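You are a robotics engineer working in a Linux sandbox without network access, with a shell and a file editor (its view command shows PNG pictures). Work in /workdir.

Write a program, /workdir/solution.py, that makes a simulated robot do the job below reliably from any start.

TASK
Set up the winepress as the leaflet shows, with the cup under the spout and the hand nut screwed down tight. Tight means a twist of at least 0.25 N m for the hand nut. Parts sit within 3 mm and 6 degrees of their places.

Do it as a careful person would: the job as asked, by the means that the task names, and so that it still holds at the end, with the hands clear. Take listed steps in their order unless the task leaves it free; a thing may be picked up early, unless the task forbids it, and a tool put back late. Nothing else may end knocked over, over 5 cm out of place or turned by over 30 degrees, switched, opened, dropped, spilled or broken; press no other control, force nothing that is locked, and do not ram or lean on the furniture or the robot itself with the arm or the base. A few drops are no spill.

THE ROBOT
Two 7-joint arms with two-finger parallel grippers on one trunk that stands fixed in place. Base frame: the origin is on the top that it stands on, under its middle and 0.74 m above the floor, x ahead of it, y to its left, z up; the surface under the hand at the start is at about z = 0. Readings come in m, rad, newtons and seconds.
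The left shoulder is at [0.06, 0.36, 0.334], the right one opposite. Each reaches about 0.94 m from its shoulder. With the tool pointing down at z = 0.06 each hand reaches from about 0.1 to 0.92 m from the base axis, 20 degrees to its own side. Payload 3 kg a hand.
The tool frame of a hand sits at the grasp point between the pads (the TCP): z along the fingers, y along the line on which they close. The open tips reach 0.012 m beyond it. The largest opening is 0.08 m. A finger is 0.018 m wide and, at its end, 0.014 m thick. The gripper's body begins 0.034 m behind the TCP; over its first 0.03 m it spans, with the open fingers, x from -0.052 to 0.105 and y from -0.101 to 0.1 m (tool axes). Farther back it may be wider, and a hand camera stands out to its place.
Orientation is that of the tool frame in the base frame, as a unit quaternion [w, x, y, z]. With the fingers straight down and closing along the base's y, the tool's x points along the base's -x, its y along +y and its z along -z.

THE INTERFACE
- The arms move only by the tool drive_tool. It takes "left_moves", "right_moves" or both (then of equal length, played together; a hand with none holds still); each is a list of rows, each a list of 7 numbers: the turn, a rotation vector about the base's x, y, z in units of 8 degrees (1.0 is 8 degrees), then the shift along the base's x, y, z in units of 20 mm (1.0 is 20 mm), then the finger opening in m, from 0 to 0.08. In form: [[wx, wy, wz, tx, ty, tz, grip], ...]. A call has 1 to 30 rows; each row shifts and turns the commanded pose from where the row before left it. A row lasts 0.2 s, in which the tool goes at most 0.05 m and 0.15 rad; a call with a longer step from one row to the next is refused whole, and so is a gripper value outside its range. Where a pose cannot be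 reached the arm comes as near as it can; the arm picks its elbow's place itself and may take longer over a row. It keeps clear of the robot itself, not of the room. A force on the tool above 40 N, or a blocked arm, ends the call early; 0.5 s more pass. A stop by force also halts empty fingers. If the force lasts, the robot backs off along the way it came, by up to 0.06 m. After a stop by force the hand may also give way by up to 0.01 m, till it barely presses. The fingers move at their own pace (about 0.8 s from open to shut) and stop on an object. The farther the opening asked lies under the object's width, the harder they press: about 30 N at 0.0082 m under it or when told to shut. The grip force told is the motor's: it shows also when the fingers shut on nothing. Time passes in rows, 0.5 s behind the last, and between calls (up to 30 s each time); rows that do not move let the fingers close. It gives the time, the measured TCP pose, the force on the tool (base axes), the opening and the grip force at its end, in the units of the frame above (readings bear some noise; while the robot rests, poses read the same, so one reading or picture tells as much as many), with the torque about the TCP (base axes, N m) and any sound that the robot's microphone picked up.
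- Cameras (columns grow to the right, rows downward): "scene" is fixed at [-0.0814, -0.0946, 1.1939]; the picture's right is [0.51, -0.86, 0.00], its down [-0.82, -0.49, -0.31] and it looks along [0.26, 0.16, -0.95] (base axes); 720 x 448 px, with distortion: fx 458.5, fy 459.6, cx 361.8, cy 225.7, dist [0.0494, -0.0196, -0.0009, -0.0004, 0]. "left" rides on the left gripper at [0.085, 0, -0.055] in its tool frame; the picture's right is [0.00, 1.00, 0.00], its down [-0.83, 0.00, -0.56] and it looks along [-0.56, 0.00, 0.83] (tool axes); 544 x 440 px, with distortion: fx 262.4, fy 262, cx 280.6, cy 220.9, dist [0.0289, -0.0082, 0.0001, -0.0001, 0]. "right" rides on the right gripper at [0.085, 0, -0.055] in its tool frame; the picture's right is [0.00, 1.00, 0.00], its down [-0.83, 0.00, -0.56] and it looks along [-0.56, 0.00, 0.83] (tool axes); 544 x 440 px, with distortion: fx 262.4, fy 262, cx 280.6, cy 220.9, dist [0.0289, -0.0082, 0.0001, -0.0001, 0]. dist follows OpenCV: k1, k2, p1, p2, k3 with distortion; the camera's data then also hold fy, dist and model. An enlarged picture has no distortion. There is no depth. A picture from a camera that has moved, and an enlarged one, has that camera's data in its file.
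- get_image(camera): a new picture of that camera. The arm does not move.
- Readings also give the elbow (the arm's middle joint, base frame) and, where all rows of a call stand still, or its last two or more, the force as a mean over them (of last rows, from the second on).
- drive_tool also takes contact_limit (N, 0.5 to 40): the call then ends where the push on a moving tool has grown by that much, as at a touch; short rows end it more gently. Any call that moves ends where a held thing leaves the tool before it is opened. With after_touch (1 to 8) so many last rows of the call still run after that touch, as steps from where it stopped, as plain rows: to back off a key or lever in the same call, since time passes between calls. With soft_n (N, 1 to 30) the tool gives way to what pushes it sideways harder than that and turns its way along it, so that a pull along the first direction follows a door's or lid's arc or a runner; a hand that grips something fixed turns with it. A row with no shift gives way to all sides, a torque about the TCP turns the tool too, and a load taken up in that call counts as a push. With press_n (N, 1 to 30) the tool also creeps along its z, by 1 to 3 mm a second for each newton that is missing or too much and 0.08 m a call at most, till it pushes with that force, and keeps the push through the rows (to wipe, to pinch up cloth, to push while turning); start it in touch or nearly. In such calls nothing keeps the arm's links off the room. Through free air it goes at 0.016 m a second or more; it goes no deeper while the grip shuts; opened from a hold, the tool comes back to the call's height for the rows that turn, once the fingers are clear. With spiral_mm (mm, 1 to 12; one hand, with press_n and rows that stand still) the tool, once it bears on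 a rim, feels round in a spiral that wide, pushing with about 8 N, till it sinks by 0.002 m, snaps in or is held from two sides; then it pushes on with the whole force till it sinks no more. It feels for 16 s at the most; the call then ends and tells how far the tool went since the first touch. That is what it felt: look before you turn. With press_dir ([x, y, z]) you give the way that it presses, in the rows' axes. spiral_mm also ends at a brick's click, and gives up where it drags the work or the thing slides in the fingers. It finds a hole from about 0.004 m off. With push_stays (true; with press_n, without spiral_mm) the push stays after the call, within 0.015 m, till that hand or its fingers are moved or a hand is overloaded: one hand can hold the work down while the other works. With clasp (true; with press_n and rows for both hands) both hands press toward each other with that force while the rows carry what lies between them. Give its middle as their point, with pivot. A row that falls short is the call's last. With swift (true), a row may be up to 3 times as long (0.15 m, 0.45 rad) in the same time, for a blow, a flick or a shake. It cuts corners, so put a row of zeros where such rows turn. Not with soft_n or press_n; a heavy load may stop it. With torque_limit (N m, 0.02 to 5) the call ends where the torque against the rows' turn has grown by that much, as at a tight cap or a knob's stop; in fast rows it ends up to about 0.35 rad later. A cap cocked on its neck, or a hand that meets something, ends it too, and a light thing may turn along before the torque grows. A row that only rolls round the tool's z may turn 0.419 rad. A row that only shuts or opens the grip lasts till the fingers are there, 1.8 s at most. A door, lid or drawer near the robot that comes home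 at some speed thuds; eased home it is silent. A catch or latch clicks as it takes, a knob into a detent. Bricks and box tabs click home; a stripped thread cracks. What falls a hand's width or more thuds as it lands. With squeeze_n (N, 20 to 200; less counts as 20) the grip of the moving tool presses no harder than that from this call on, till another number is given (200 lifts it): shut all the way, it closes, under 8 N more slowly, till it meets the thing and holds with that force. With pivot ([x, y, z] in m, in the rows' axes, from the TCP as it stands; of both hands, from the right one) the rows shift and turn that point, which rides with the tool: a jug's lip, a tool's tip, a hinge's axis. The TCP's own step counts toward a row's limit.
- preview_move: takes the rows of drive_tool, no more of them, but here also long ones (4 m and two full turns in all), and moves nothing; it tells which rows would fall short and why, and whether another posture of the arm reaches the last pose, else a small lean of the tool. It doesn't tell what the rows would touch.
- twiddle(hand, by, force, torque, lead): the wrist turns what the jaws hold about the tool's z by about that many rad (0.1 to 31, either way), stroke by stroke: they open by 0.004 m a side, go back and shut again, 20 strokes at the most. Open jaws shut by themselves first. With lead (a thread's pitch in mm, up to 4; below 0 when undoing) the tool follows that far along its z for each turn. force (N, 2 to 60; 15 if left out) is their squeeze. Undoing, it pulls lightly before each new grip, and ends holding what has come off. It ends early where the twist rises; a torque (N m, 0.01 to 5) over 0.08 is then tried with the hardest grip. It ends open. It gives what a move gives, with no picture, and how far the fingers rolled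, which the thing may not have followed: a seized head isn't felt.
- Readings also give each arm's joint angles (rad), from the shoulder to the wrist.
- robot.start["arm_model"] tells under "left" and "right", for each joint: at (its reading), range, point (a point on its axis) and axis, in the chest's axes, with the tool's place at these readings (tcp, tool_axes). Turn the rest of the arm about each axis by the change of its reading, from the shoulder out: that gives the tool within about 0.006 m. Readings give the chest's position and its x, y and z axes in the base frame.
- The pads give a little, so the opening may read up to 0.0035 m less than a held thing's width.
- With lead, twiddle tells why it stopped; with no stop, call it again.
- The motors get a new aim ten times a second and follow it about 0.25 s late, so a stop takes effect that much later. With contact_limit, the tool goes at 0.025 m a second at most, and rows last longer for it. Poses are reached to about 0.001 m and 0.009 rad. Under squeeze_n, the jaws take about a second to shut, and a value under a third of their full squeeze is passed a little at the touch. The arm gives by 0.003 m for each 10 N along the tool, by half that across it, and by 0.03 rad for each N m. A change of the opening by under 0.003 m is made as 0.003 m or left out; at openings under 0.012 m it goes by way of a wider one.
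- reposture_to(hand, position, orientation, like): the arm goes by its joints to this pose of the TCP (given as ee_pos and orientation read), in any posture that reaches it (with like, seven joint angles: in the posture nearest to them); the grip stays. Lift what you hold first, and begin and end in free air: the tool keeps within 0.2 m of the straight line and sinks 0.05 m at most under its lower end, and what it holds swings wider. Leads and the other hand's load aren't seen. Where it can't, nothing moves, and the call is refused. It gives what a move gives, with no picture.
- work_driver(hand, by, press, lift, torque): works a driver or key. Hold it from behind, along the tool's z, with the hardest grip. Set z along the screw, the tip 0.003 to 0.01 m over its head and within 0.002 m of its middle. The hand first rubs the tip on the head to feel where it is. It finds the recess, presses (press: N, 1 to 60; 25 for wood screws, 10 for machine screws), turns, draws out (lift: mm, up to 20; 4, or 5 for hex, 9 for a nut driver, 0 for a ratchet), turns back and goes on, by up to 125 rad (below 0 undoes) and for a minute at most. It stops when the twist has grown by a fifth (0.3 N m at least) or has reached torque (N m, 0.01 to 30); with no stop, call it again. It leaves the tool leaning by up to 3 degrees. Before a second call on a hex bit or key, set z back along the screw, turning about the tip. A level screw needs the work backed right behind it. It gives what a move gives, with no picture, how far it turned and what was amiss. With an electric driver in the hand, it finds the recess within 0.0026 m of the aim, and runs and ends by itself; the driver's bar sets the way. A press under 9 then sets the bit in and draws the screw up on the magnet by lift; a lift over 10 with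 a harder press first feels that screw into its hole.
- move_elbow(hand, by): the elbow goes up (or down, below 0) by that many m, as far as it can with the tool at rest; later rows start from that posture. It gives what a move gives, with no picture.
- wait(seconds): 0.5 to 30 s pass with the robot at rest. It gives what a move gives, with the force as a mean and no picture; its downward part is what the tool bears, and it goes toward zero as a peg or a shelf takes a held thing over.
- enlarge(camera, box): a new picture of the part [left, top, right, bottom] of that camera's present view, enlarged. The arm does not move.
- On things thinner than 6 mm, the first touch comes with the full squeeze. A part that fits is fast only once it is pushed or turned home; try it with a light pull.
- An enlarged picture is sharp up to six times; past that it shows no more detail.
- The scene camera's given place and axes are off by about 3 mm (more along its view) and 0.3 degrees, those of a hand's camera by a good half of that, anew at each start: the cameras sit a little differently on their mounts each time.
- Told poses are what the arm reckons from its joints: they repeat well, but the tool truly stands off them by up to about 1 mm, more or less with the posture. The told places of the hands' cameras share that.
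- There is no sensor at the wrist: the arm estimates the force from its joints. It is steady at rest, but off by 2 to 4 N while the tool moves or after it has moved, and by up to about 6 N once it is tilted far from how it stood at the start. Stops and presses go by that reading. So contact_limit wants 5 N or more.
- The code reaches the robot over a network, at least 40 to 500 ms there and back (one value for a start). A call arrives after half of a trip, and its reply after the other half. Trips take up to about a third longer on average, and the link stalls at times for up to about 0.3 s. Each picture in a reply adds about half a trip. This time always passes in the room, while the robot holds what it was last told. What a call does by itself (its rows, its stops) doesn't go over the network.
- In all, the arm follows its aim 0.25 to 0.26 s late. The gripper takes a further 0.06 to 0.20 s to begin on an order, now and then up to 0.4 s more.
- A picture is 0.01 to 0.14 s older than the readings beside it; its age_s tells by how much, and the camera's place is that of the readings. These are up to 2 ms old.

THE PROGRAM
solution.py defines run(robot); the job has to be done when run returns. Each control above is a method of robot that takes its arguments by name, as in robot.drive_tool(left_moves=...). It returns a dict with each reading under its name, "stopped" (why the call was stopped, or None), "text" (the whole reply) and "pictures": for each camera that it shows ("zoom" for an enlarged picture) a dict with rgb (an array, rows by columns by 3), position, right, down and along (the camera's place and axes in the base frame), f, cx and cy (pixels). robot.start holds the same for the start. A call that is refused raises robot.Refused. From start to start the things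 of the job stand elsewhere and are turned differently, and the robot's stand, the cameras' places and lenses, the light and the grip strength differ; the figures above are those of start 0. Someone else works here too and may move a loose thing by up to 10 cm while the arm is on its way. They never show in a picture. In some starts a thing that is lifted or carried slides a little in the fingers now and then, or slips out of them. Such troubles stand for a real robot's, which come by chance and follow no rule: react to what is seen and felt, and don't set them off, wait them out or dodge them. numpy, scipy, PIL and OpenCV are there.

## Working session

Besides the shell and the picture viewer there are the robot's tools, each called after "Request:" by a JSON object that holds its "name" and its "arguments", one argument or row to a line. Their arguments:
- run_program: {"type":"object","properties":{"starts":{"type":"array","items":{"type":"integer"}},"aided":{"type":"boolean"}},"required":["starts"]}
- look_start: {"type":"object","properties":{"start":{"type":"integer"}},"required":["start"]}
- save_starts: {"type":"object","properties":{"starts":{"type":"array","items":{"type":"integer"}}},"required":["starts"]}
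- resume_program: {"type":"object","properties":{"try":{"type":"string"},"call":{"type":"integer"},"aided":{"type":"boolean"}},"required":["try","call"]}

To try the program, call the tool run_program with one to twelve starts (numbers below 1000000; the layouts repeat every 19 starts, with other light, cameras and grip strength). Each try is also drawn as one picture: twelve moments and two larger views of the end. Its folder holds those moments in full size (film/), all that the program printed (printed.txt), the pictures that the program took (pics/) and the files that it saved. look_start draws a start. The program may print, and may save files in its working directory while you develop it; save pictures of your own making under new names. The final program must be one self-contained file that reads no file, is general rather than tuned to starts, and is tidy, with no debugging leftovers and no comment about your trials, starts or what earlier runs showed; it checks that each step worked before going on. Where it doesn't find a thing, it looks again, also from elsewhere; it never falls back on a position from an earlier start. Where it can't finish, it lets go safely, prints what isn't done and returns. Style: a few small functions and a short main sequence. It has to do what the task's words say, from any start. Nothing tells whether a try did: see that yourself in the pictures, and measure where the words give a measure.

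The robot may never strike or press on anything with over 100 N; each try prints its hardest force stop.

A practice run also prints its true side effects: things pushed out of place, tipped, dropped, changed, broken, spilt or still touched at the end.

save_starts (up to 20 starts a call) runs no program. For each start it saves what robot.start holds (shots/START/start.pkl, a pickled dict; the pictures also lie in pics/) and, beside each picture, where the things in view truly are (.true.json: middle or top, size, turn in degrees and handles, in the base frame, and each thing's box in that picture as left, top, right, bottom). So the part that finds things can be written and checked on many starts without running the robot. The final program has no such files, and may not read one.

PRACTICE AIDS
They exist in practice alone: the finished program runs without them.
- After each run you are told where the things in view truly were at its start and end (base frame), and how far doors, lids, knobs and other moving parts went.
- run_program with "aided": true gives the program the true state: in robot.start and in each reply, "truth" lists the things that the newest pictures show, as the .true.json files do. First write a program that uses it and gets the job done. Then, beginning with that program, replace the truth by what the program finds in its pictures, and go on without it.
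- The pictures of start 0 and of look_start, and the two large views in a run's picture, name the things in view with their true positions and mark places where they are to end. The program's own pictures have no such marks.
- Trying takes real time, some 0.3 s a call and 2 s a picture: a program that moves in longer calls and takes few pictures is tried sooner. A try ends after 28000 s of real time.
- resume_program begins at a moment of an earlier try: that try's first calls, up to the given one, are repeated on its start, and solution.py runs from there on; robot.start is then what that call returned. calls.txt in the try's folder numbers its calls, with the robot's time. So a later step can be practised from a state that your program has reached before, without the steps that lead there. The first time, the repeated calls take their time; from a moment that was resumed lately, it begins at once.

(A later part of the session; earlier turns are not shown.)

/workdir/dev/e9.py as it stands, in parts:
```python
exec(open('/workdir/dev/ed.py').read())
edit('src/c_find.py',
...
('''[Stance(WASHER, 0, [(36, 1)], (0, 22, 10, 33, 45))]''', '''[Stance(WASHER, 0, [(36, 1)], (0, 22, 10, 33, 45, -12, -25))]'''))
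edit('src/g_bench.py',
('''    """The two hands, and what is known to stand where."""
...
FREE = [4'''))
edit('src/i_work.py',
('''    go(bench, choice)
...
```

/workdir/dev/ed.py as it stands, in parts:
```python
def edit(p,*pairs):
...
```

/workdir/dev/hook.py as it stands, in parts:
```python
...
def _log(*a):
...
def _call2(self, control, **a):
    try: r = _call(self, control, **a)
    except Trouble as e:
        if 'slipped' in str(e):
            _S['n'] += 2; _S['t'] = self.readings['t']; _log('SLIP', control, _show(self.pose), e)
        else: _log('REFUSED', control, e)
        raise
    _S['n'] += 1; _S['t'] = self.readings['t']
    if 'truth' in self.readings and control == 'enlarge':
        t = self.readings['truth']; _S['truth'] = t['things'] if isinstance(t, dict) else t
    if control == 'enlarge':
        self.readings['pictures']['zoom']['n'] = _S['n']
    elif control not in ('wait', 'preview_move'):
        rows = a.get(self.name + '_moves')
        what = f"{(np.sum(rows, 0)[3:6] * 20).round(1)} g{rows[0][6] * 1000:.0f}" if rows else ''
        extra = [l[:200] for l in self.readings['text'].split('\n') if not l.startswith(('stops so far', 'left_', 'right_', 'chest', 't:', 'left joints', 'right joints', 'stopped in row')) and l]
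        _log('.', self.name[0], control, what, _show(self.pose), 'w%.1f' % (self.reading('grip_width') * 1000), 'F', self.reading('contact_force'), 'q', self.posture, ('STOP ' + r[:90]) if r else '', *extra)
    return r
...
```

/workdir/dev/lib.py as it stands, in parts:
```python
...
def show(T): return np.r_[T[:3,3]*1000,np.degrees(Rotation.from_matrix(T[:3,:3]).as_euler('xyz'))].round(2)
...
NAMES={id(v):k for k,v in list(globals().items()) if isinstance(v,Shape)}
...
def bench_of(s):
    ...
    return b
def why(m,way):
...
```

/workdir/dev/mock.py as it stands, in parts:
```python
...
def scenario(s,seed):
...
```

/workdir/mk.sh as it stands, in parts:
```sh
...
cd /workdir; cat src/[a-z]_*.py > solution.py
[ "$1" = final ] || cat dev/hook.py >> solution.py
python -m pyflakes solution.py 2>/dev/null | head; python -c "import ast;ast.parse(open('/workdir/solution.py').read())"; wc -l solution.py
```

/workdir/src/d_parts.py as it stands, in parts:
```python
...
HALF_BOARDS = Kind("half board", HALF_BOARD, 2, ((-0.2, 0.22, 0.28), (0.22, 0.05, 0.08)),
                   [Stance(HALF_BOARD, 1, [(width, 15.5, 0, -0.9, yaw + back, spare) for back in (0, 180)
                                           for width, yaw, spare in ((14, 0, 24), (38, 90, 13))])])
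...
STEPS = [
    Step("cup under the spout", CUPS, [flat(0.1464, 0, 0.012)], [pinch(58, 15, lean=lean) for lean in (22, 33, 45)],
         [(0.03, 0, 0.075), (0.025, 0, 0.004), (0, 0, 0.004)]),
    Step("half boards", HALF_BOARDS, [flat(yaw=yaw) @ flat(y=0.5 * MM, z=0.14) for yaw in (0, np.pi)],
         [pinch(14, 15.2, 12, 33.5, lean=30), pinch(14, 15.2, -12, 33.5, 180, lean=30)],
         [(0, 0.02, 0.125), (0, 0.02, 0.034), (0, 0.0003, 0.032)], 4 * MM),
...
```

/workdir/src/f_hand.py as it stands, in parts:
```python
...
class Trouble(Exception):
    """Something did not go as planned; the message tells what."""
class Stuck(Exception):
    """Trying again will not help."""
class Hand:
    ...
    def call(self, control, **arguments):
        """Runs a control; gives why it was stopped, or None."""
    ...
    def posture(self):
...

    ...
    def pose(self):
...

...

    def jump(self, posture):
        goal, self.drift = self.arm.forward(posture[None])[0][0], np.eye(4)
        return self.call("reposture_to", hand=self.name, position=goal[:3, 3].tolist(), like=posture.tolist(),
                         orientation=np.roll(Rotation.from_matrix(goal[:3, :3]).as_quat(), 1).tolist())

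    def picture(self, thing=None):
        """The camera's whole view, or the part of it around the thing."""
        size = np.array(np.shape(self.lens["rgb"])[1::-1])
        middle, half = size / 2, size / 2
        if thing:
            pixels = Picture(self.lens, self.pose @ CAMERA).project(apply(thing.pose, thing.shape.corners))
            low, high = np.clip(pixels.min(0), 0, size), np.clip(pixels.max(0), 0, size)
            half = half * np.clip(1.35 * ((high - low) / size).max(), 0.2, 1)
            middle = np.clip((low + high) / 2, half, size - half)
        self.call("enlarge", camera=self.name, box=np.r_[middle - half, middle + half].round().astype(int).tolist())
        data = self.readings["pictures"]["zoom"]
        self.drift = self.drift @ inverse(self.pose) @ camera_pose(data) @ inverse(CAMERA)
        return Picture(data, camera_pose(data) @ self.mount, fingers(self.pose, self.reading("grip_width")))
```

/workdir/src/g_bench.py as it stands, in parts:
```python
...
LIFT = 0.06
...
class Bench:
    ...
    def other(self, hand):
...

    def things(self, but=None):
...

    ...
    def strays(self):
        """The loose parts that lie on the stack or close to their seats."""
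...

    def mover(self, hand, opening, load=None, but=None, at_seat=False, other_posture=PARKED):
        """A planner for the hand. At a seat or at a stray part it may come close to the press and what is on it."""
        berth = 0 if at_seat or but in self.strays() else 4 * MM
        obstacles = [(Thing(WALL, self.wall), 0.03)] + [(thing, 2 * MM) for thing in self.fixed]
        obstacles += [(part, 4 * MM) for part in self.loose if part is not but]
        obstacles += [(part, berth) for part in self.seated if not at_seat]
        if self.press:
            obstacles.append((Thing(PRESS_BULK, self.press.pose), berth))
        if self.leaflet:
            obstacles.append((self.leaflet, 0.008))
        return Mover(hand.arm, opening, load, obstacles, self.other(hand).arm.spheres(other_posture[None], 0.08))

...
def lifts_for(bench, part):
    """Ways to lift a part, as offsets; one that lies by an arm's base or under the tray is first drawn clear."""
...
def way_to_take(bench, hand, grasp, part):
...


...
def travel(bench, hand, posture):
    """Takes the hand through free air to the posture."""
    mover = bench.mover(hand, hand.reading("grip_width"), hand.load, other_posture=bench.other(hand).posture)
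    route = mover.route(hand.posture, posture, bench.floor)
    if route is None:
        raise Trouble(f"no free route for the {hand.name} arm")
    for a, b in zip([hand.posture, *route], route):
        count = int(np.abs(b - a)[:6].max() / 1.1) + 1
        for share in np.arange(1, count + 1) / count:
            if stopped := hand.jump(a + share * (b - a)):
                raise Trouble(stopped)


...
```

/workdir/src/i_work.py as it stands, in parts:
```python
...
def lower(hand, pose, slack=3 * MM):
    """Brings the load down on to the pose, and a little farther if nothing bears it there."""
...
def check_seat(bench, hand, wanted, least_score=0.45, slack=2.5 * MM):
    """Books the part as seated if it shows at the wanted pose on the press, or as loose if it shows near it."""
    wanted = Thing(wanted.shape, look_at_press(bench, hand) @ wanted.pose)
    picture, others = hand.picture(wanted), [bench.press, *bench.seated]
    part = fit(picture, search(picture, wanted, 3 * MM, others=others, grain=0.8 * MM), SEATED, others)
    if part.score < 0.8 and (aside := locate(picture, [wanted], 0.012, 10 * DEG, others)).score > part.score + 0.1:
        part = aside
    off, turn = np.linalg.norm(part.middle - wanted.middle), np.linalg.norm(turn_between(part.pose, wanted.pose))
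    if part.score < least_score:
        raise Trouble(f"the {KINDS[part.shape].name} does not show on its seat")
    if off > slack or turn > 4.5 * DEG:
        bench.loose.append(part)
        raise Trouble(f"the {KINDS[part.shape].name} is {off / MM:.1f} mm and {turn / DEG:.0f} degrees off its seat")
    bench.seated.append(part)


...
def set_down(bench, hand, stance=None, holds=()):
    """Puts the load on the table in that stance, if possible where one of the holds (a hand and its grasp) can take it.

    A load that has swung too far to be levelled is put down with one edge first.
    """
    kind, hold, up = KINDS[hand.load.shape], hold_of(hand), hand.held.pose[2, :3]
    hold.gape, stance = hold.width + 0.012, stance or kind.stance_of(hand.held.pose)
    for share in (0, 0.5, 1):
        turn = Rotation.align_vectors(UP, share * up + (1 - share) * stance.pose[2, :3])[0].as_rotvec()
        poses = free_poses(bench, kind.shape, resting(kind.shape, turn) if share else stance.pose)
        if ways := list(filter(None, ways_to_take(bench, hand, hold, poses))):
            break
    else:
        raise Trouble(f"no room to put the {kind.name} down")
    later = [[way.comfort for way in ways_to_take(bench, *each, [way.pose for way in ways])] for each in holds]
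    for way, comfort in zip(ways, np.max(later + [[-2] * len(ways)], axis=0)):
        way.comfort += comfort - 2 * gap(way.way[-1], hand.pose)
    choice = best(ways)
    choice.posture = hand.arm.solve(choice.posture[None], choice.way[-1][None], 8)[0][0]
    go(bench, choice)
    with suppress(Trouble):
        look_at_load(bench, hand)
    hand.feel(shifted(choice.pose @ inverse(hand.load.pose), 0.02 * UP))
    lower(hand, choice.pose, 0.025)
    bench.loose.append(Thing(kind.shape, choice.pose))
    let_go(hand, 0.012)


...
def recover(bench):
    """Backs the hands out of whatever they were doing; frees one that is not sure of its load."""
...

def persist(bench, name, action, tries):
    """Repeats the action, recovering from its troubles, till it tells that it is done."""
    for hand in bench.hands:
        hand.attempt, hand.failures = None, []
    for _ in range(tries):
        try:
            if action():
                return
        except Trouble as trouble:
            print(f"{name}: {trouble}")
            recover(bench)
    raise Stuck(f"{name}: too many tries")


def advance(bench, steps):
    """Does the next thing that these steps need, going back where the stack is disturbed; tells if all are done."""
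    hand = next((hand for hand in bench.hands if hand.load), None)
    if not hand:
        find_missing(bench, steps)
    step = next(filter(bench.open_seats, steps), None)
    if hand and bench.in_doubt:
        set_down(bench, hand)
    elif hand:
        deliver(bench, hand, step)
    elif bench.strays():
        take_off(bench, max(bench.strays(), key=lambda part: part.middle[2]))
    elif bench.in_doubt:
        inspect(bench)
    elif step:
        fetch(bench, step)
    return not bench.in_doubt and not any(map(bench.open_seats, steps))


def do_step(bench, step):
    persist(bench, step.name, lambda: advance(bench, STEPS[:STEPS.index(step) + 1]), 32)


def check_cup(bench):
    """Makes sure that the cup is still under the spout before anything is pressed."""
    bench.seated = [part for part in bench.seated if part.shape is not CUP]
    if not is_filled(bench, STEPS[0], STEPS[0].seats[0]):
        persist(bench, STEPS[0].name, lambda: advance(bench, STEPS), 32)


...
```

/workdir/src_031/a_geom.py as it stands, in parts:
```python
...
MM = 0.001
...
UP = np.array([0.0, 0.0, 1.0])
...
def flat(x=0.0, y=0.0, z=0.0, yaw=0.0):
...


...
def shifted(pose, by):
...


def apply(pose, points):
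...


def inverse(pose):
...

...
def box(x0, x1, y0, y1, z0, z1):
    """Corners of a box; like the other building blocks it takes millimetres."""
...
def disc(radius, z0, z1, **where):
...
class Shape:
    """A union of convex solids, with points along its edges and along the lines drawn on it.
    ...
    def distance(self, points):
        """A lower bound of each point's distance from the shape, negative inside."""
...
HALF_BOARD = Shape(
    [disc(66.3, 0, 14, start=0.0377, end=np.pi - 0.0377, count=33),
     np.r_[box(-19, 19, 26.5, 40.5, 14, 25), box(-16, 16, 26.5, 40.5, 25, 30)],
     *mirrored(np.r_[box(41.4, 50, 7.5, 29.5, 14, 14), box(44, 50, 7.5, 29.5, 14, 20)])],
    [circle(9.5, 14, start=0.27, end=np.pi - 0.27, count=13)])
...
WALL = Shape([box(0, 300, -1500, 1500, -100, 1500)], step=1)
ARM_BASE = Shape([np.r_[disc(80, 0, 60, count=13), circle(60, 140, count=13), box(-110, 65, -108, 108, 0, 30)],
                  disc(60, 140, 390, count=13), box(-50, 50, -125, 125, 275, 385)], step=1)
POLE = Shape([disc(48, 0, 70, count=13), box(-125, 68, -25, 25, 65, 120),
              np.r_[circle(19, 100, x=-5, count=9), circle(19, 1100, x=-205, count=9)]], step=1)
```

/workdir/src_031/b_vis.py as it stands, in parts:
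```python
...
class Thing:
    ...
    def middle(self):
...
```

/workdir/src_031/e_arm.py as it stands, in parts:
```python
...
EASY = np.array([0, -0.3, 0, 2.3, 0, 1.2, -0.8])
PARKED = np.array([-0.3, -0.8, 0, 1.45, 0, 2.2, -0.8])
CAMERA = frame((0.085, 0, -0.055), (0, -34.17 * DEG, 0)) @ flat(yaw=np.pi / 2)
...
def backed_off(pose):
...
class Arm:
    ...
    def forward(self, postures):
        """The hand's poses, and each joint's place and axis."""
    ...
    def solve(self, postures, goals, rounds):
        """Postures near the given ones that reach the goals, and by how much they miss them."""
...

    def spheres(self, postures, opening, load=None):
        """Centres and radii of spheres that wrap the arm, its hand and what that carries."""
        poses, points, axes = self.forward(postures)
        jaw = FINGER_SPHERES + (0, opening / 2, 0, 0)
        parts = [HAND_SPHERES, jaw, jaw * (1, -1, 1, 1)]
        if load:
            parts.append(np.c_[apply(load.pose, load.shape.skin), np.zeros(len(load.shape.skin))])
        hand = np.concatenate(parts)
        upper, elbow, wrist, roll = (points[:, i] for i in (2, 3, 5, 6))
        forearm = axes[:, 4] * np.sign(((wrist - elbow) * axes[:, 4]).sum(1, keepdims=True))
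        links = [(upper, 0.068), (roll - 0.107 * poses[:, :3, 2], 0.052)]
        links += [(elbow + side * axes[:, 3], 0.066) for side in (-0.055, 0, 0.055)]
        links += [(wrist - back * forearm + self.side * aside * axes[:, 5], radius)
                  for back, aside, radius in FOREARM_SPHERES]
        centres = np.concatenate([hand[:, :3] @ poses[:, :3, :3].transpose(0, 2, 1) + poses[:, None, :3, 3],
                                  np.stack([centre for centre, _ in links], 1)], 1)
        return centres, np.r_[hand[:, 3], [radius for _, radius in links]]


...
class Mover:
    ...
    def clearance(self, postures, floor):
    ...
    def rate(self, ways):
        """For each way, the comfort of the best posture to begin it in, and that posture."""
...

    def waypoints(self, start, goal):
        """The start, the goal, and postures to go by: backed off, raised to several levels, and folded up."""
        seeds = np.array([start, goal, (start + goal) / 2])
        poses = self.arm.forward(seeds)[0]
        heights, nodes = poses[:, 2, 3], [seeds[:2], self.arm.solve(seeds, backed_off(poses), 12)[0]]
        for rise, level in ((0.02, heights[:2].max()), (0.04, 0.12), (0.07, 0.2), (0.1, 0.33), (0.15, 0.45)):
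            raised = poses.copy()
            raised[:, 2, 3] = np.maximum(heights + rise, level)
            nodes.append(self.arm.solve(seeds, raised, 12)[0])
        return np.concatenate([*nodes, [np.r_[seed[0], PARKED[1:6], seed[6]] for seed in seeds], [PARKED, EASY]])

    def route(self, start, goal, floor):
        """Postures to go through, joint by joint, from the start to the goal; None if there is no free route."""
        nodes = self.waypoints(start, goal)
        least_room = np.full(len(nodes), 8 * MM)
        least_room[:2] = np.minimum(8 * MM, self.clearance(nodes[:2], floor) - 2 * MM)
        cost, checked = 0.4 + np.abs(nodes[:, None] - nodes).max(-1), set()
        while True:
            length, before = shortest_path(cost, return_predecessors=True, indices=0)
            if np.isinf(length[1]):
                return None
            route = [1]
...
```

```bash
cd /workdir && awk '$1>=466 && $1<=2300' runs/035_start1/log.txt | grep -v -e ' \. ' -e '> scan' -e 'look_at' -e '! fetch' -e '! take_off' -e '> recover' -e 'TRUE.*\(cup\|half\|nut\|washer\|plate\)' | sed 's/  */ /g' | awk '!/ fit / || $6>0.76 || (/straddle/ && $6>0.5)' | cut -c1-170 | uniq -f2 | head -120
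```

```text
 466 817.7 DROP pressure plate [ 2.2 21.1 284.6 -0.3 -0.1 40.1]
 470 824.9 SLIP drive_tool [ 417.4 45.5 307.4 -179.8 -21.9 130. ] the pressure plate slipped in the left hand and fell
 471 824.9 TRUE notched block [ -0. 35. 185.] yaw 0 tilt 0
 471 824.9 TRUE notched block [-31. 5. 167.] yaw 270 tilt 0
 471 824.9 TRUE notched block [ -1. -25. 185.] yaw -1 tilt 0
 471 824.9 TRUE notched block [ 29. 4. 167.] yaw 90 tilt 0
 506 879.6 fit book PLATE 0.83 [794.2 15.6 16.1 -0. -0. -5.5] moved [-6.6 11. 16. ] truth-est [ -0.2 0.4 -15.6] yaw 114.0 tilt 180
 506 879.6 fit book PLATE 0.81 [799.7 6.3 1.9 -1.4 -1.6 -0.1] moved [-1.4 2. 1.8] truth-est [-5.4 9.4 -1.4] yaw 114.0 tilt 180
 506 879.6 fit book PLATE 0.82 [795.3 13.8 13.2 -0.3 -0.6 -3.5] moved [0.2 1.6 0.4] truth-est [ -1.2 2.1 -12.7] yaw 114.0 tilt 180
 506 879.6 fit book PLATE 0.86 [795.6 13.3 12.4 -0.6 -0.6 -5.4] moved [ 0.5 1.1 -0.4] truth-est [ -1.5 2.6 -11.9] yaw 114.0 tilt 180
 506 879.6 fit book PLATE 0.80 [793.5 15.4 12.2 -7.4 -0.8 1.5] moved [-1.6 4.4 -0.6] truth-est [ 0.6 -0.8 -11.7] yaw 114.0 tilt 180
 506 879.6 fit book PLATE 0.86 [796. 12.6 11.4 -0.6 -0.7 -5.4] moved [ 0.9 0.4 -1.4] truth-est [ -1.9 3.2 -10.9] yaw 114.0 tilt 180
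 506 879.6 fit book PLATE 0.86 [795.8 13. 12. -0.4 -0.7 -5.3] moved [ 0.7 0.7 -0.8] truth-est [ -1.7 2.9 -11.5] yaw 114.0 tilt 180
 506 879.6 fit book PLATE 0.86 [795.5 13.5 12.8 -0.5 -0.6 2. ] moved [0.4 1.2 0. ] truth-est [ -1.4 2.4 -12.3] yaw 114.0 tilt 180
 531 927.3 REFUSED reposture_to reposture_to was refused: it found no way there; nothing moved
 562 981.1 > is_filled pressure plate
 604 1048.7 > inspect
 604 1048.7 > is_filled upper blocks
 611 1061.5 fit check_seat BLOCK 0.86 [429.1 47.8 172. 0.3 0.2 -90.3] moved [ 0.9 -0.2 -0.5] truth-est [0.9 1.3 0. ] yaw -90.0 tilt 0
 611 1061.5 > is_filled upper blocks
 615 1068.8 fit check_seat BLOCK 0.85 [369.4 48.1 172.3 -0. -0. -90.9] moved [ 0.9 -0.2 0. ] truth-est [ 0.6 1.9 -0.3] yaw -91.0 tilt 0
 615 1068.8 > is_filled lower blocks
 623 1083.4 > is_filled half boards
 666 1162.5 fit book PLATE 0.84 [794.3 15.5 16.1 -0. -0. 2. ] moved [-6.6 11. 16.1] truth-est [ -0.3 0.5 -15.6] yaw 114.0 tilt 180
 666 1162.5 fit book PLATE 0.82 [799.6 6.5 2.1 -1.5 -1.6 2.5] moved [-1.6 2.2 2.1] truth-est [-5.3 9.3 -1.6] yaw 114.0 tilt 180
 666 1162.5 fit book PLATE 0.83 [795.5 13.5 12.9 -0.5 -0.5 5.5] moved [0.3 1.4 0.2] truth-est [ -1.4 2.4 -12.4] yaw 114.0 tilt 180
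 666 1162.5 fit book PLATE 0.84 [795.8 13. 12. -0.6 -0.6 2.1] moved [ 0.6 0.8 -0.7] truth-est [ -1.7 2.9 -11.5] yaw 114.0 tilt 180
 666 1162.5 fit book PLATE 0.84 [793.3 15.8 12.8 -7.5 0.3 8.4] moved [-1.9 4.9 -0. ] truth-est [ 0.8 -1.1 -12.2] yaw 114.0 tilt 180
 666 1162.5 fit book PLATE 0.84 [796.2 12.4 11.2 -0.7 -0.7 2.2] moved [ 1. 0.2 -1.6] truth-est [ -2. 3.5 -10.7] yaw 114.0 tilt 180
 666 1162.5 fit book PLATE 0.84 [796. 12.7 11.7 -0.5 -0.7 2.2] moved [ 0.8 0.5 -1.1] truth-est [ -1.8 3.2 -11.2] yaw 114.0 tilt 180
 666 1162.5 fit book PLATE 0.84 [795.7 13.2 12.5 -0.5 -0.6 9.6] moved [ 0.5 1. -0.3] truth-est [ -1.6 2.8 -12. ] yaw 114.0 tilt 180
 762 1364.6 > is_filled half boards
 772 1380.5 > is_filled lower blocks
 780 1395.2 > is_filled upper blocks
 784 1402.5 fit check_seat BLOCK 0.83 [429. 47.7 171.9 0.2 0.2 -90.3] moved [ 0.8 -0.1 -0.5] truth-est [1. 1.3 0.1] yaw -90.0 tilt 0
 784 1402.5 > is_filled upper blocks
 788 1409.7 fit check_seat BLOCK 0.84 [369.6 48.2 172.4 0. -0. -90.9] moved [ 2.3 -0.2 0.1] truth-est [ 0.4 1.8 -0.4] yaw -91.0 tilt 0
 788 1409.7 > is_filled pressure plate
 870 1586.3 > take_off
 870 1586.3 > pick left 1.03
 877 1602.0 ! pick the block is no longer where it was
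 877 1602.0 TRUE notched block [ -0. 35. 185.] yaw 0 tilt 0
 877 1602.0 TRUE notched block [-31. 5. 167.] yaw 270 tilt 0
 877 1602.0 TRUE notched block [ -1. -25. 185.] yaw -1 tilt 0
 877 1602.0 TRUE notched block [ 29. 4. 167.] yaw 90 tilt 0
1008 1875.9 > is_filled half boards
1018 1891.3 > is_filled lower blocks
1026 1905.9 > is_filled upper blocks
1030 1913.2 fit check_seat BLOCK 0.86 [429.2 47.7 171.7 0.2 0.2 -90.3] moved [ 0.9 -0.3 -0.6] truth-est [0.9 1.3 0.3] yaw -90.0 tilt 0
1030 1913.2 > is_filled pressure plate
1119 2102.8 > take_off
1119 2102.8 > pick left 1.16
1123 2108.5 fit straddle BLOCK 0.94 [369.3 48.6 172.2 -0. -0. -91. ] moved [-0.1 0.5 -0.1] truth-est [ 0.7 1.4 -0.2] yaw -91.0 tilt 0
1131 2121.3 load [ -1.4 -0.1 39.6 180. 49.4 179.9] truth-est [ 0.7 1.4 -0.4] yaw -91.0 tilt 4
1131 2121.3 > set_down left
1135 2127.7 load [ -1.3 -0.1 39.6 -179.9 49.4 179.9] truth-est [ 0.5 1.6 -0.6] yaw 0.0 tilt 0
1256 2354.3 > is_filled half boards
1266 2367.5 > is_filled pressure plate
1349 2577.4 > take_off
1349 2577.4 > pick right 1.38
1355 2591.6 fit straddle BLOCK 0.85 [430.7 50.3 168.5 -0.3 -0.2 89.5] moved [ 0.1 -0.9 -3.4] truth-est [-0.6 -1.2 3.5] yaw -90.0 tilt 0
1360 2599.2 ! pick the right hand stopped 4 mm short
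1362 2603.9 TRUE notched block [ -0. 35. 185.] yaw 0 tilt 0
1362 2603.9 TRUE notched block [-31. 5. 167.] yaw 270 tilt 0
1362 2603.9 TRUE notched block [ 29. 4. 167.] yaw 90 tilt 0
1499 2901.7 > is_filled half boards
1505 2915.4 > is_filled lower blocks
1509 2922.9 > is_filled pressure plate
1591 3131.1 > take_off
1591 3131.1 > pick right 1.24
1594 3138.2 fit straddle BLOCK 0.55 [430.9 61.2 173.2 -0.2 -0.2 89.4] moved [-0.3 1.2 1.4] truth-est [ -0.8 -12.2 -1.2] yaw -90.0 tilt 0
1594 3138.2 fit straddle BLOCK 0.55 [432.3 60.7 172.8 -3.6 -1.8 89.5] moved [0.3 0.4 0.9] truth-est [ -1.5 -11.3 -0.8] yaw -90.0 tilt 0
1594 3138.2 fit straddle BLOCK 0.57 [430.9 56.9 171.9 -0.2 6.6 88.8] moved [-0.3 -3.2 -5. ] truth-est [-0.8 -9.4 0.1] yaw -90.0 tilt 0
1594 3138.2 fit straddle BLOCK 0.55 [432.6 56.5 171.3 -4.3 7.5 89.1] moved [ 0.5 -3. -4.6] truth-est [-1.7 -9.2 0.8] yaw -90.0 tilt 0
1594 3138.2 fit straddle BLOCK 0.52 [433.3 60. 174.4 -5.3 -14.5 89.5] moved [ 0.9 -6.5 -7.8] truth-est [-2. -7.8 -1.9] yaw -90.0 tilt 0
1594 3138.2 ! pick the block is no longer where it was
1594 3138.2 TRUE notched block [ -0. 35. 185.] yaw 0 tilt 0
1594 3138.2 TRUE notched block [-31. 5. 167.] yaw 270 tilt 0
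1594 3138.2 TRUE notched block [ 29. 4. 167.] yaw 90 tilt 0
1729 3415.3 > is_filled half boards
1735 3427.5 > is_filled lower blocks
1739 3434.9 > is_filled pressure plate
1822 3643.9 > take_off
1822 3643.9 > pick left 1.35
1822 3643.9 REFUSED reposture_to reposture_to was refused: it found no way there; nothing moved
1822 3643.9 ! pick reposture_to was refused: it found no way there; nothing moved
1822 3643.9 TRUE notched block [ -0. 35. 185.] yaw 0 tilt 0
1822 3643.9 TRUE notched block [-31. 5. 167.] yaw 270 tilt 0
1822 3643.9 TRUE notched block [ 29. 4. 167.] yaw 90 tilt 0
1952 3932.8 > is_filled half boards
1957 3944.3 > is_filled lower blocks
1961 3951.8 > is_filled pressure plate
2046 4169.2 > take_off
2046 4169.2 > pick
2046 4169.2 ! pick out of reach
2046 4169.2 TRUE notched block [ -0. 35. 185.] yaw 0 tilt 0
2046 4169.2 TRUE notched block [-31. 5. 167.] yaw 270 tilt 0
2046 4169.2 TRUE notched block [ 29. 4. 167.] yaw 90 tilt 0
2052 4181.9 fit book PLATE 0.80 [811.6 17.1 1.2 -15.4 -16.5 -4. ] moved [14.4 2.8 0.4] truth-est [-15. -4.1 0.1] yaw 114.0 tilt 180
2052 4181.9 fit book PLATE 0.85 [794.2 15.1 15. -0.2 -0.7 -6.1] moved [ 9.8 -2.2 2.3] truth-est [ -0. 0.9 -14.5] yaw 114.0 tilt 180
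2177 4455.7 > is_filled half boards
2182 4467.2 > is_filled lower blocks
2186 4474.5 > is_filled pressure plate
2275 4695.1 > take_off
2275 4695.1 > pick
2275 4695.1 ! pick out of reach
2275 4695.1 TRUE notched block [ -0. 35. 185.] yaw 0 tilt 0
2275 4695.1 TRUE notched block [-31. 5. 167.] yaw 270 tilt 0
2275 4695.1 TRUE notched block [ 29. 4. 167.] yaw 90 tilt 0
2279 4703.1 fit book PLATE 0.94 [794.7 14.5 15.3 -0.8 -1. -6. ] moved [ 8.2 -1.8 2.5] truth-est [ -0.5 1.4 -14.8] yaw 114.0 tilt 180
```

```bash
cd /workdir && awk '$1>=696 && $1<=707' runs/035_start3/log.txt | grep -v " fit " | cut -c1-200; sed -n 702,708p runs/035_start3/calls.txt; cat > solution.py <<'EOF'
import numpy as np
def run(robot):
    print(robot.start["left_ee_pos"], robot.start["left_orientation"])
    way = np.array([-35.3, -6.6, -27.1]) / 20
    for share in (0.5, 0.7, 0.8, 0.9, 0.95, 1.0):
        print(share, robot.preview_move(left_moves=[[0, 0, 0, *(share * way).tolist(), 0.08]])["text"][:300])
    r = robot.drive_tool(left_moves=[[0, 0, 0, *(way / 6).tolist(), 0.08]] * 6, contact_limit=8)
    print(r["text"][:900])
EOF
```

```text
 696 1089.0   > fetch hand nut
 696 1089.0    > shift_part
 696 1089.0     > pick left 1.30
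 697 1095.5      . r reposture_to  [ 194.8 -401.8  796.4 -167.9   11.7 -150. ] w0.0 F [ 0.3 -1.4  1.1] q [-0.31 -0.8   0.    1.45  0.01  2.2  -0.81] 
 698 1098.5      . l reposture_to  [ 519.6   49.5  588.4 -154.7   -4.2  153.7] w46.9 F [ 2.7  2.3 -0.8] q [0.33 0.08 0.1  1.35 0.44 1.78 0.07] 
 699 1101.5      . l reposture_to  [ 216.2 -338.9  120.2  179.9  -52.9 -169.7] w46.9 F [ 3.3  4.6 -1.8] q [1.13 0.96 0.03 1.24 0.89 1.36 0.94] 
 700 1102.4      . l reposture_to  [ 217.2 -339.1   63.1  179.9  -52.9 -169.6] w46.9 F [ 4.7  3.7 -1.5] q [1.12 1.08 0.04 1.18 0.88 1.32 0.9 ] 
 701 1103.5      . l drive_tool [0. 0. 0.] g80 [ 217.1 -338.4   63.   179.8  -52.9 -169.5] w80.1 F [ 4.3  3.3 -1.9] q [1.12 1.08 0.04 1.18 0.88 1.32 0.9 ] 
 705 1106.8      . l drive_tool [-20.3  -4.3 -15.8] g80 [ 198.  -344.5   47.1  179.7  -52.9 -169.1] w80.1 F [3.4 4.  0.2] q [1.14 1.1  0.06 1.19 0.9  1.27 0.9 ] 
 706 1106.8      ! pick the left arm would fall short
 706 1106.8     ! shift_part the left arm would fall short
 706 1106.8    ! fetch the left arm would fall short
 706 1106.8   > recover
 707 1108.8    . l drive_tool [20.5  5.  16.2] g80 [ 217.9 -339.5   63.3 -179.5  -52.8 -170.1] w80.1 F [ 4.4  3.1 -0.7] q [1.11 1.07 0.05 1.19 0.88 1.31 0.89] 
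702 1104.6 s wait
703 1104.7 s enlarge
704 1104.9 s preview_move
705 1106.8 s drive_tool
706 1106.8 s preview_move
707 1108.8 s drive_tool
708 1109.8 s reposture_to
```

Request:
{"name": "resume_program", "arguments": {
  "try": "035_start3",
  "call": 705
}}

```text
start 3: the program ran to its end; ended at 1109 s after 7 calls; force stops 0; side effects: none; picture: runs/036_start3/film.png
truly, at the start (base frame, m): half board middle [0.362, 0.403, 0.015], turned -38.0 degrees; notched block middle [0.244, -0.389, 0.013], turned 38.0 degrees; notched block middle [0.301, -0.526, 0.013], turned -4.0 degrees; half board middle [0.611, -0.093, 0.015], turned -149.0 degrees; notched block middle [0.193, -0.097, 0.013], turned 151.0 degrees; notched block middle [0.375, -0.332, 0.013], turned -91.0 degrees; pressure plate middle [0.375, 0.184, 0.011], turned 64.0 degrees; thick washer middle [0.487, 0.186, 0.012], turned -70.0 degrees; enamel cup middle [0.231, -0.227, 0.02], turned -5.0 degrees; hand nut middle [0.244, 0.075, 0.012], turned -166.0 degrees; leaflet middle [0.67, 0.245, 0.133], turned -85.0 degrees; peg rest middle [0.487, 0.186, 0.007], turned -70.0 degrees
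truly, at the end (base frame, m): 
[0.1964, -0.3436, 0.0466] [-0.444, -0.084, 0.891, -0.04]
0.5 every row is in reach
0.7 left hand would fall short: row 1 (row 1: the arm would meet the robot's body; short by 0.012 m and 0.0 rad; no clear posture reaches the last pose from here; it does with the tool turned by [-0.14, 0.157, 0.14] rad about the base axes)
0.8 left hand would fall short: row 1 (row 1: the arm would meet the robot's body; short by 0.016 m and 0.0 rad; no clear posture reaches the last pose from here; it does with the tool turned by [-0.14, 0.157, 0.14] rad about the base axes)
0.9 left hand would fall short: row 1 (row 1: the arm would meet the robot's body; short by 0.02 m and 0.0 rad; no clear posture reaches the last pose from here; it does with the tool turned by [-0.14, 0.157, 0.14] rad about the base axes)
0.95 left hand would fall short: row 1 (row 1: the arm would meet the robot's body; short by 0.023 m and 0.0 rad; no clear posture reaches the last pose from here; it does with the tool turned by [-0.279, 0.314, 0.297] rad about the base axes)
1.0 left hand would fall short: row 1 (row 1: the arm would meet the robot's body; short by 0.025 m and 0.0 rad; no clear posture reaches the last pose from here; it does with the tool turned by [-0.279, 0.314, 0.297] rad about the base axes)
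t: 1108.6
left_ee_pos: [0.181, -0.3461, 0.0353]
left_orientation: [-0.444, -0.084, 0.891, -0.04]
left_contact_force: [4.7, 3.3, 0.3]
left_ft_torque: [-0.09, 0.32, 0.18]
left_grip_width: 0.0801
left_finger_force: 0.0
left_joint angles: [1.157, 1.108, 0.072, 1.203, 0.902, 1.241, 0.89]
left_elbow: [0.1832, 0.0651, 0.401]
left hand out of reach, approached as far as the arm can: row 4 (row 4: the arm would meet the robot's body; short by 0.008 m and 0.0 rad)
right_ee_pos: [0.1951, -0.4018, 0.7963]
right_orientation: [0.124, -0.246, 0.958, -0.075]
right_contact_force: [1.0, -1.0, 1.3]
right_ft_torque: [0.23, 0.26, -0.1]
right_grip_width: 0.0
right_finger_force: 27.9
right_joint angles: [-0.312, -0.798, 0.0, 1.447, 0.007, 2.201, -0.81]
right_elbow: [-0.1, -0.3078, 0.6141]
left joints allow a turn about the tool's z of: [0.524, -0.175]
chest position: [0.0001, 0.0001, 0.3339]
chest axes: [[1.0,
```

```bash
cd /workdir && export OMP_NUM_THREADS=1 OPENBLAS_NUM_THREADS=1 && grep -c "def legs" src/e_arm.py; python - <<'EOF'
exec(open('/workdir/dev/ed.py').read())
edit('src/a_geom.py',
('''                  disc(60, 140, 390, count=13), box(-50, 50, -125, 125, 275, 385)], step=1)
''','''                  disc(60, 140, 390, count=13)], step=1)
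SHOULDER = Shape([box(-58, 58, -130, 130, 272, 395)], step=1)
'''))
edit('src/e_arm.py',
('''    def spheres(self''','''    def legs(self, a, b):
        """Postures on the straight way from a to b, so close that the robot makes no detour of its own between them.

        It would where the hand sags by 0.05 m, or swings out by 0.2 m.
        """
        places = self.forward(np.linspace(a, b, 9))[0][:, :3, 3]
        sag = places[[0, -1], 2].min() - places[:, 2].min()
        swing = np.linalg.norm(places - np.linspace(places[0], places[-1], 9), axis=1).max()
        if sag < 0.025 and swing < 0.14 and np.abs(b - a)[:6].max() < 1.2:
            return [b]
        return self.legs(a, (a + b) / 2) + self.legs((a + b) / 2, b)

    def spheres(self'''))
edit('src/f_hand.py',
(('''    def jump(self''','''    def picture('''),'''    def jump(self, posture):
        goal, self.drift = self.arm.forward(posture[None])[0][0], np.eye(4)
        stopped = self.call("reposture_to", hand=self.name, position=goal[:3, 3].tolist(), like=posture.tolist(),
                            orientation=np.roll(Rotation.from_matrix(goal[:3, :3]).as_quat(), 1).tolist())
        if stopped or np.abs(self.posture - posture).max() > 0.3:
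            raise Trouble(stopped or f"the {self.name} arm took another posture")

'''))
edit('src/g_bench.py',
('''        obstacles = [(Thing(WALL, self.wall), 0.03)] + [(thing, 2 * MM) for thing in self.fixed]
''','''        other_arm = self.other(hand).arm
        shoulder = Thing(SHOULDER, flat(*other_arm.points[0, :2], 0, other_arm.side * other_posture[0]))
        obstacles = [(Thing(WALL, self.wall), 0.03), (shoulder, 0.015)] + [(thing, 2 * MM) for thing in self.fixed]
'''),
('''obstacles, self.other(hand).arm.spheres(''','''obstacles, other_arm.spheres('''),
('''        count = int(np.abs(b - a)[:6].max() / 1.1) + 1
        for share in np.arange(1, count + 1) / count:
            if stopped := hand.jump(a + share * (b - a)):
                raise Trouble(stopped)
''','''        for leg in hand.arm.legs(a, b):
            hand.jump(leg)
'''))
edit('src/i_work.py',
('''    lower(hand, choice.pose, 0.025)''','''    lower(hand, shifted(choice.pose, 1.5 * MM * UP), 0.025)'''),
('''hand.picture(wanted), [bench.press, *bench.seated]''','''hand.picture(wanted), bench.things()'''),
(('def persist(','def advance('),'''def persist(bench, name, action, patience):
    """Repeats the action, recovering from so many troubles, till it tells that it is done."""
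    for hand in bench.hands:
        hand.attempt, hand.failures = None, []
    for _ in range(4 * patience):
        try:
            if action():
                return
        except Trouble as trouble:
            print(f"{name}: {trouble}")
            recover(bench)
            if not (patience := patience - 1):
                break
    raise Stuck(f"{name}: too many tries")


'''),
('''    if not hand:
        find_missing''','''    if not hand and not bench.strays():
        find_missing'''),
('''STEPS.index(step) + 1]), 32)''','''STEPS.index(step) + 1]), 12)'''),
('''advance(bench, STEPS), 32)''','''advance(bench, STEPS), 12)'''))
edit('dev/hook.py',
("        else: _log('REFUSED', control, e)","        else: _log('REFUSED', self.name[0], control, e, 'from', self.posture, 'like', np.array(a.get('like', [])), 'load', bool(self.load))"),
("        extra = [","        if 'like' in a: what = 'dq%.2f' % np.abs(self.posture - a['like']).max()\n        extra = ["))
EOF
python - <<'EOF'
exec(open('/workdir/dev/lib.py').read())
b=bench_of(4)
for h in b.hands:
    q=PARKED; ax=h.arm.forward(q[None])[2][0,1]; print(h.name,h.arm.side,ax.round(2),flat(yaw=h.arm.side*q[0])[:3,1].round(2))
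h=b.hands[1]; m=b.mover(h,0.0136,Thing(HALF_BOARD,inverse(STEPS[1].grasps[0].pose)))
print((m.clearance(np.linspace([-0.1,0.71,1.41,2.26,-1.15,0.42,-2.8],[-0.55,0.79,2.09,2.25,-0.66,0.87,-3.17],9),0.048)*1000).round())
print(np.array(h.arm.legs(np.array([-1.06,1.29,1.77,2.47,-1.17,0.97,-3.31]),PARKED)).round(2))
EOF
./mk.sh final; python dev/lint.py
```

```text
0
left -1.0 [-0.3   0.96  0.  ] [-0.3   0.96  0.  ]
right 1.0 [0.3  0.96 0.  ] [0.3  0.96 0.  ]
[-10. -13. -16. -16. -22. -28. -30. -11.  11.]
[[-0.87  0.77  1.33  2.22 -0.88  1.28 -2.68]
 [-0.68  0.24  0.88  1.96 -0.58  1.58 -2.06]
 [-0.3  -0.8   0.    1.45  0.    2.2  -0.8 ]]
1698 solution.py
unused top-level: []
unused methods: []
unused attrs: set()
long fit 30
long tighten 29
long lines: []
suspicious: []
```

```bash
cd /workdir && export OMP_NUM_THREADS=1 OPENBLAS_NUM_THREADS=1 && python - <<'EOF'
exec(open('/workdir/dev/ed.py').read())
edit('src/i_work.py',
(('def persist(','def advance('),'''def persist(bench, name, action, patience):
    """Repeats the action, recovering from so many troubles, till it tells that it is done."""
    for hand in bench.hands:
        hand.attempt, hand.failures = None, []
    rounds = troubles = 0
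    while rounds < 4 * patience and troubles < patience:
        rounds += 1
        try:
            if action():
                return
        except Trouble as trouble:
            print(f"{name}: {trouble}")
            recover(bench)
            troubles += 1
    raise Stuck(f"{name}: too many tries")


'''))
EOF
(timeout 550 python dev/mock.py "range(0,19,2)" "[0,1]" > my/mock_a.txt &  timeout 550 python dev/mock.py "range(1,19,2)" "[0,1]" > my/mock_b.txt; wait); cat my/mock_a.txt my/mock_b.txt | cut -c1-220
```

```text
0 0 ok  downs 0 calls 200 t19 
2 0 ok  downs 0 calls 194 t21 
4 0 ok  downs 1 calls 210 t22 
6 0 ok  downs 1 calls 218 t30 
8 0 ok  downs 1 calls 204 t26 
10 0 ok  downs 2 calls 227 t35 
12 0 FAIL half boards: too many tries [[185.0, 307.0, 0.0, 0.0, 173.0]] {'half boards: out of reach': 12} downs 0 calls 87 t112 
14 0 ok  downs 0 calls 194 t18 
16 0 ok  downs 1 calls 213 t23 
18 0 ok  downs 0 calls 189 t16 
0 1 ok  downs 0 calls 202 t18 
2 1 ok  downs 0 calls 195 t20 
4 1 ok  downs 3 calls 248 t26 
6 1 ok  downs 2 calls 241 t40 
8 1 ok  downs 3 calls 243 t29 
10 1 ok  downs 3 calls 246 t28 
1 0 ok {'half boards: no free route for the right arm': 1} downs 0 calls 211 t21 
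3 0 ok  downs 1 calls 211 t23 
5 0 ok {'upper blocks: no free route for the left arm': 10} downs 1 calls 213 t48 
7 0 ok  downs 1 calls 214 t24 
9 0 ok  downs 0 calls 192 t19 
11 0 ok  downs 0 calls 192 t20 
13 0 ok  downs 1 calls 217 t26 
15 0 FAIL upper blocks: too many tries [[202.0, -197.0, 0.0, 0.0, -149.0]] {'upper blocks: no free route for the left arm': 12} downs 0 calls 113 t52 
17 0 ok  downs 0 calls 185 t20 
1 1 ok  downs 2 calls 238 t27 
3 1 ok {'cup under the spout: no free route for the left arm': 5} downs 5 calls 273 t35 
5 1 ok  downs 6 calls 301 t55 
7 1 ok  downs 0 calls 193 t18 
9 1 ok  downs 5 calls 279 t44 
11 1 ok  downs 0 calls 198 t18 
13 1 ok  downs 1 calls 216 t23 
15 1 ok {'upper blocks: no free route for the left arm': 1} downs 2 calls 224 t23 
17 1 ok  downs 3 calls 242 t27 
```

```bash
cd /workdir && export OMP_NUM_THREADS=1 OPENBLAS_NUM_THREADS=1 && grep -n "^PARKED\|shoulder" src/*.py | cut -c1-160 && python - <<'EOF'
exec(open('/workdir/dev/ed.py').read())
edit('src/e_arm.py',
('PARKED = np.array([-0.3, -0.8','PARKED = np.array([0, -0.8'),
(('    def waypoints(','    def route('),'''    def waypoints(self, start, goal):
        """The start, the goal, and postures to go by: backed off, raised, drawn away from the trunk, and folded up."""
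        seeds = np.array([start, goal, (start + goal) / 2])
        poses = self.arm.forward(seeds)[0]
        heights, nodes = poses[:, 2, 3], [seeds[:2], self.arm.solve(seeds, backed_off(poses), 12)[0]]
        for ahead, rise, level in ((0, 0.02, heights[:2].max()), (0, 0.04, 0.12), (0, 0.07, 0.2), (0, 0.1, 0.33),
                                   (0, 0.15, 0.45), (0.08, 0.04, 0.12), (0.1, 0.1, 0.33)):
            raised = shifted(poses, (ahead, 0, 0))
            raised[:, 2, 3] = np.maximum(heights + rise, level)
            nodes.append(self.arm.solve(seeds, raised, 12)[0])
        return np.concatenate([*nodes, [np.r_[seed[0], PARKED[1:6], seed[6]] for seed in seeds], [PARKED, EASY]])

'''))
edit('src/g_bench.py',('(shoulder, 0.015)','(shoulder, 5 * MM)'))
EOF
(timeout 560 python dev/mock.py "range(0,19,2)" "[0,1]" > my/mock_a.txt &  timeout 560 python dev/mock.py "range(1,19,2)" "[0,1]" > my/mock_b.txt; wait); cat my/mock_a.txt my/mock_b.txt | cut -c1-220
```

```text
src/e_arm.py:6:PARKED = np.array([-0.3, -0.8, 0, 1.45, 0, 2.2, -0.8])
src/g_bench.py:46:        shoulder = Thing(SHOULDER, flat(*other_arm.points[0, :2], 0, other_arm.side * other_posture[0]))
src/g_bench.py:47:        obstacles = [(Thing(WALL, self.wall), 0.03), (shoulder, 0.015)] + [(thing, 2 * MM) for thing in self.fixed]
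0 0 ok  downs 0 calls 195 t19 
2 0 ok  downs 0 calls 192 t22 
4 0 ok  downs 1 calls 209 t22 
6 0 ok  downs 1 calls 212 t28 
8 0 ok  downs 1 calls 208 t24 
10 0 ok  downs 2 calls 223 t28 
12 0 FAIL half boards: too many tries [[185.0, 307.0, 0.0, 0.0, 173.0]] {'half boards: out of reach': 12} downs 0 calls 79 t102 
14 0 ok {'hand nut: no free route for the right arm': 1} downs 0 calls 192 t20 
16 0 ok  downs 1 calls 213 t26 
18 0 ok  downs 0 calls 186 t20 
0 1 ok  downs 0 calls 196 t24 
2 1 ok  downs 0 calls 194 t26 
4 1 ok  downs 3 calls 246 t32 
6 1 ok  downs 2 calls 234 t41 
8 1 ok  downs 3 calls 245 t31 
10 1 ok  downs 3 calls 240 t27 
1 0 ok  downs 0 calls 199 t20 
3 0 ok  downs 1 calls 211 t22 
5 0 ok {'upper blocks: no free route for the right arm': 2} downs 1 calls 205 t27 
7 0 ok  downs 1 calls 208 t22 
9 0 ok  downs 0 calls 187 t16 
11 0 ok  downs 0 calls 190 t17 
13 0 ok  downs 1 calls 213 t23 
15 0 ok  downs 0 calls 188 t18 
17 0 ok  downs 0 calls 192 t20 
1 1 ok  downs 2 calls 238 t30 
3 1 ok  downs 3 calls 252 t34 
5 1 ok  downs 6 calls 305 t65 
7 1 ok  downs 0 calls 191 t23 
9 1 ok  downs 5 calls 276 t51 
11 1 ok  downs 0 calls 197 t20 
13 1 ok  downs 1 calls 212 t24 
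15 1 ok  downs 2 calls 219 t22 
17 1 ok  downs 2 calls 227 t23 
```

```bash
cd /workdir && export OMP_NUM_THREADS=1 OPENBLAS_NUM_THREADS=1 && cat > dev/t63.py <<'EOF'
import sys; sys.argv=sys.argv[:1]
exec(open('/workdir/dev/mock.py').read())
b=scenario(12,0); part=min((p for p in b.loose if p.shape is HALF_BOARD),key=lambda p:p.middle[0]); print(show(part.pose),part.middle)
print('near',[(NAMES[id(o.shape)],round(o.distance(apply(part.pose,part.shape.skin)).min()*1000)) for o in b.things(but=part) if o.distance(apply(part.pose,part.shape.skin)).min()<0.08])
lifts=lifts_for(b,part); print('lifts',[(l[0]*1000).round().tolist() for l in lifts])
for h in b.hands:
    for i,g in enumerate(HALF_BOARDS.stances[0].grasps+STEPS[1].grasps):
        at=part.pose@g.pose; m=b.mover(h,g.gape,but=part)
        c=way_to_take(b,h,g,part)
        down=m.rate([[backed_off(at),at]])[0][0]
        if np.isfinite(down): print(h.name,i,show(at).round(),'down %.2f all %.2f'%(down,c.comfort),why(m,[backed_off(at),at,*(shifted(at,o) for o in (lifts or [[LIFT*UP]])[0])]))
EOF
python dev/t63.py | cut -c1-230; grep -v " fit " runs/032_start126/log.txt | grep -A12 "> shift_part" | head -24 | cut -c1-170
```

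```text
[185.2  307.24   0.     0.     0.   173.  ] [0.181  0.2731 0.015 ]
near [('ARM_BASE', -9), ('PRESS', 33)]
lifts [[52.0, 30.0, 5.0], [20.0, -35.0, 5.0], [35.0, -20.0, 5.0], [50.0, -0.0, 5.0]]
left 17 [181. 270.  30. 180. -45.  83.] down 0.13 all -inf miss19 q4:0.00 PRESS_BULK:-12@17 | miss38 q4:0.00 PRESS_BULK:-14@17 | miss1 q4:0.00 PRESS_BULK:-12@17
 102  159.5    > shift_part
 102  159.5     > pick right 1.15
 103  166.6      . l reposture_to  [195.  402.1 795.9 167.7  11.6 150. ] w17.5 F [1.1 0.2 0.3] q [-0.33 -0.8   0.    1.45  0.01  2.2  -0.82] 
 104  168.6      . r drive_tool [0. 0. 0.] g38 [ 194.5 -401.3  795.7 -168.1   11.6 -150.2] w38.1 F [ 1.6 -0.4  1.1] q [-0.31 -0.8   0.    1.45  0.01  2.2  -0.81] 
 104  168.6      ! pick no free route for the right arm
 104  168.6     ! shift_part no free route for the right arm
 104  168.6    ! fetch no free route for the right arm
 104  168.6   > recover
 104  168.6   > fetch half boards
 104  168.6    > shift_part
 104  168.6     > pick right 1.03
 105  174.5      . r reposture_to  [ 520.9  -93.5  550.6 -177.3    2.5 -168. ] w38.1 F [0.3 0.8 1.8] q [ 0.1  -0.08  0.42  1.6  -0.02  1.59  0.31] 
 106  177.7      . r reposture_to  [ 213.   270.5  200.4 -180.   -21.9  172.8] w38.1 F [ 1.   1.5 -2.1] q [ 0.59  0.63  0.77  1.75 -0.06  0.98  1.43] 
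 107  178.8      . r reposture_to  [213.8 271.   95.4 180.  -21.9 172.9] w38.1 F [ 4.4  0.8 -0.2] q [ 0.67  0.8   0.67  1.76 -0.12  0.81  1.41] 
 110  183.8      . r drive_tool [-13.2  -0.1 -24.5] g38 [ 200.   271.    71.8 -180.   -21.8  172.9] w38.1 F [ 3.8 -0.6 -0.6] q [ 0.25  1.5   1.34  1.69 -1.16  1.18  1.93]
 111  184.7      . r drive_tool [-16.5   1.9 -41.9] g38 [ 200.   271.    71.7 -180.   -21.8  172.9] w38.1 F [ 3.8 -0.4 -0.7] q [ 0.25  1.5   1.34  1.69 -1.16  1.18  1.93]
 111  184.7      ! pick the right hand stopped 45 mm short
 111  184.7     ! shift_part the right hand stopped 45 mm short
 111  184.7    ! fetch the right hand stopped 45 mm short
 111  184.7   > recover
 112  186.0    . r drive_tool [0.  0.  0.1] g38 [ 199.9  270.9   71.5 -179.8  -21.9  173.2] w38.1 F [ 1.1 -0.3  0.8] q [ 0.26  1.49  1.33  1.68 -1.14  1.17  1.92] 
 113  188.1    . r drive_tool [13.6  0.1 24.6] g38 [ 213.4  271.2   96.4 -180.   -21.9  172.7] w38.1 F [ 0.1 -0.3  1.1] q [ 0.25  1.4   1.31  1.68 -1.04  1.15  1.89] 
--
 120  200.1    > shift_part
```

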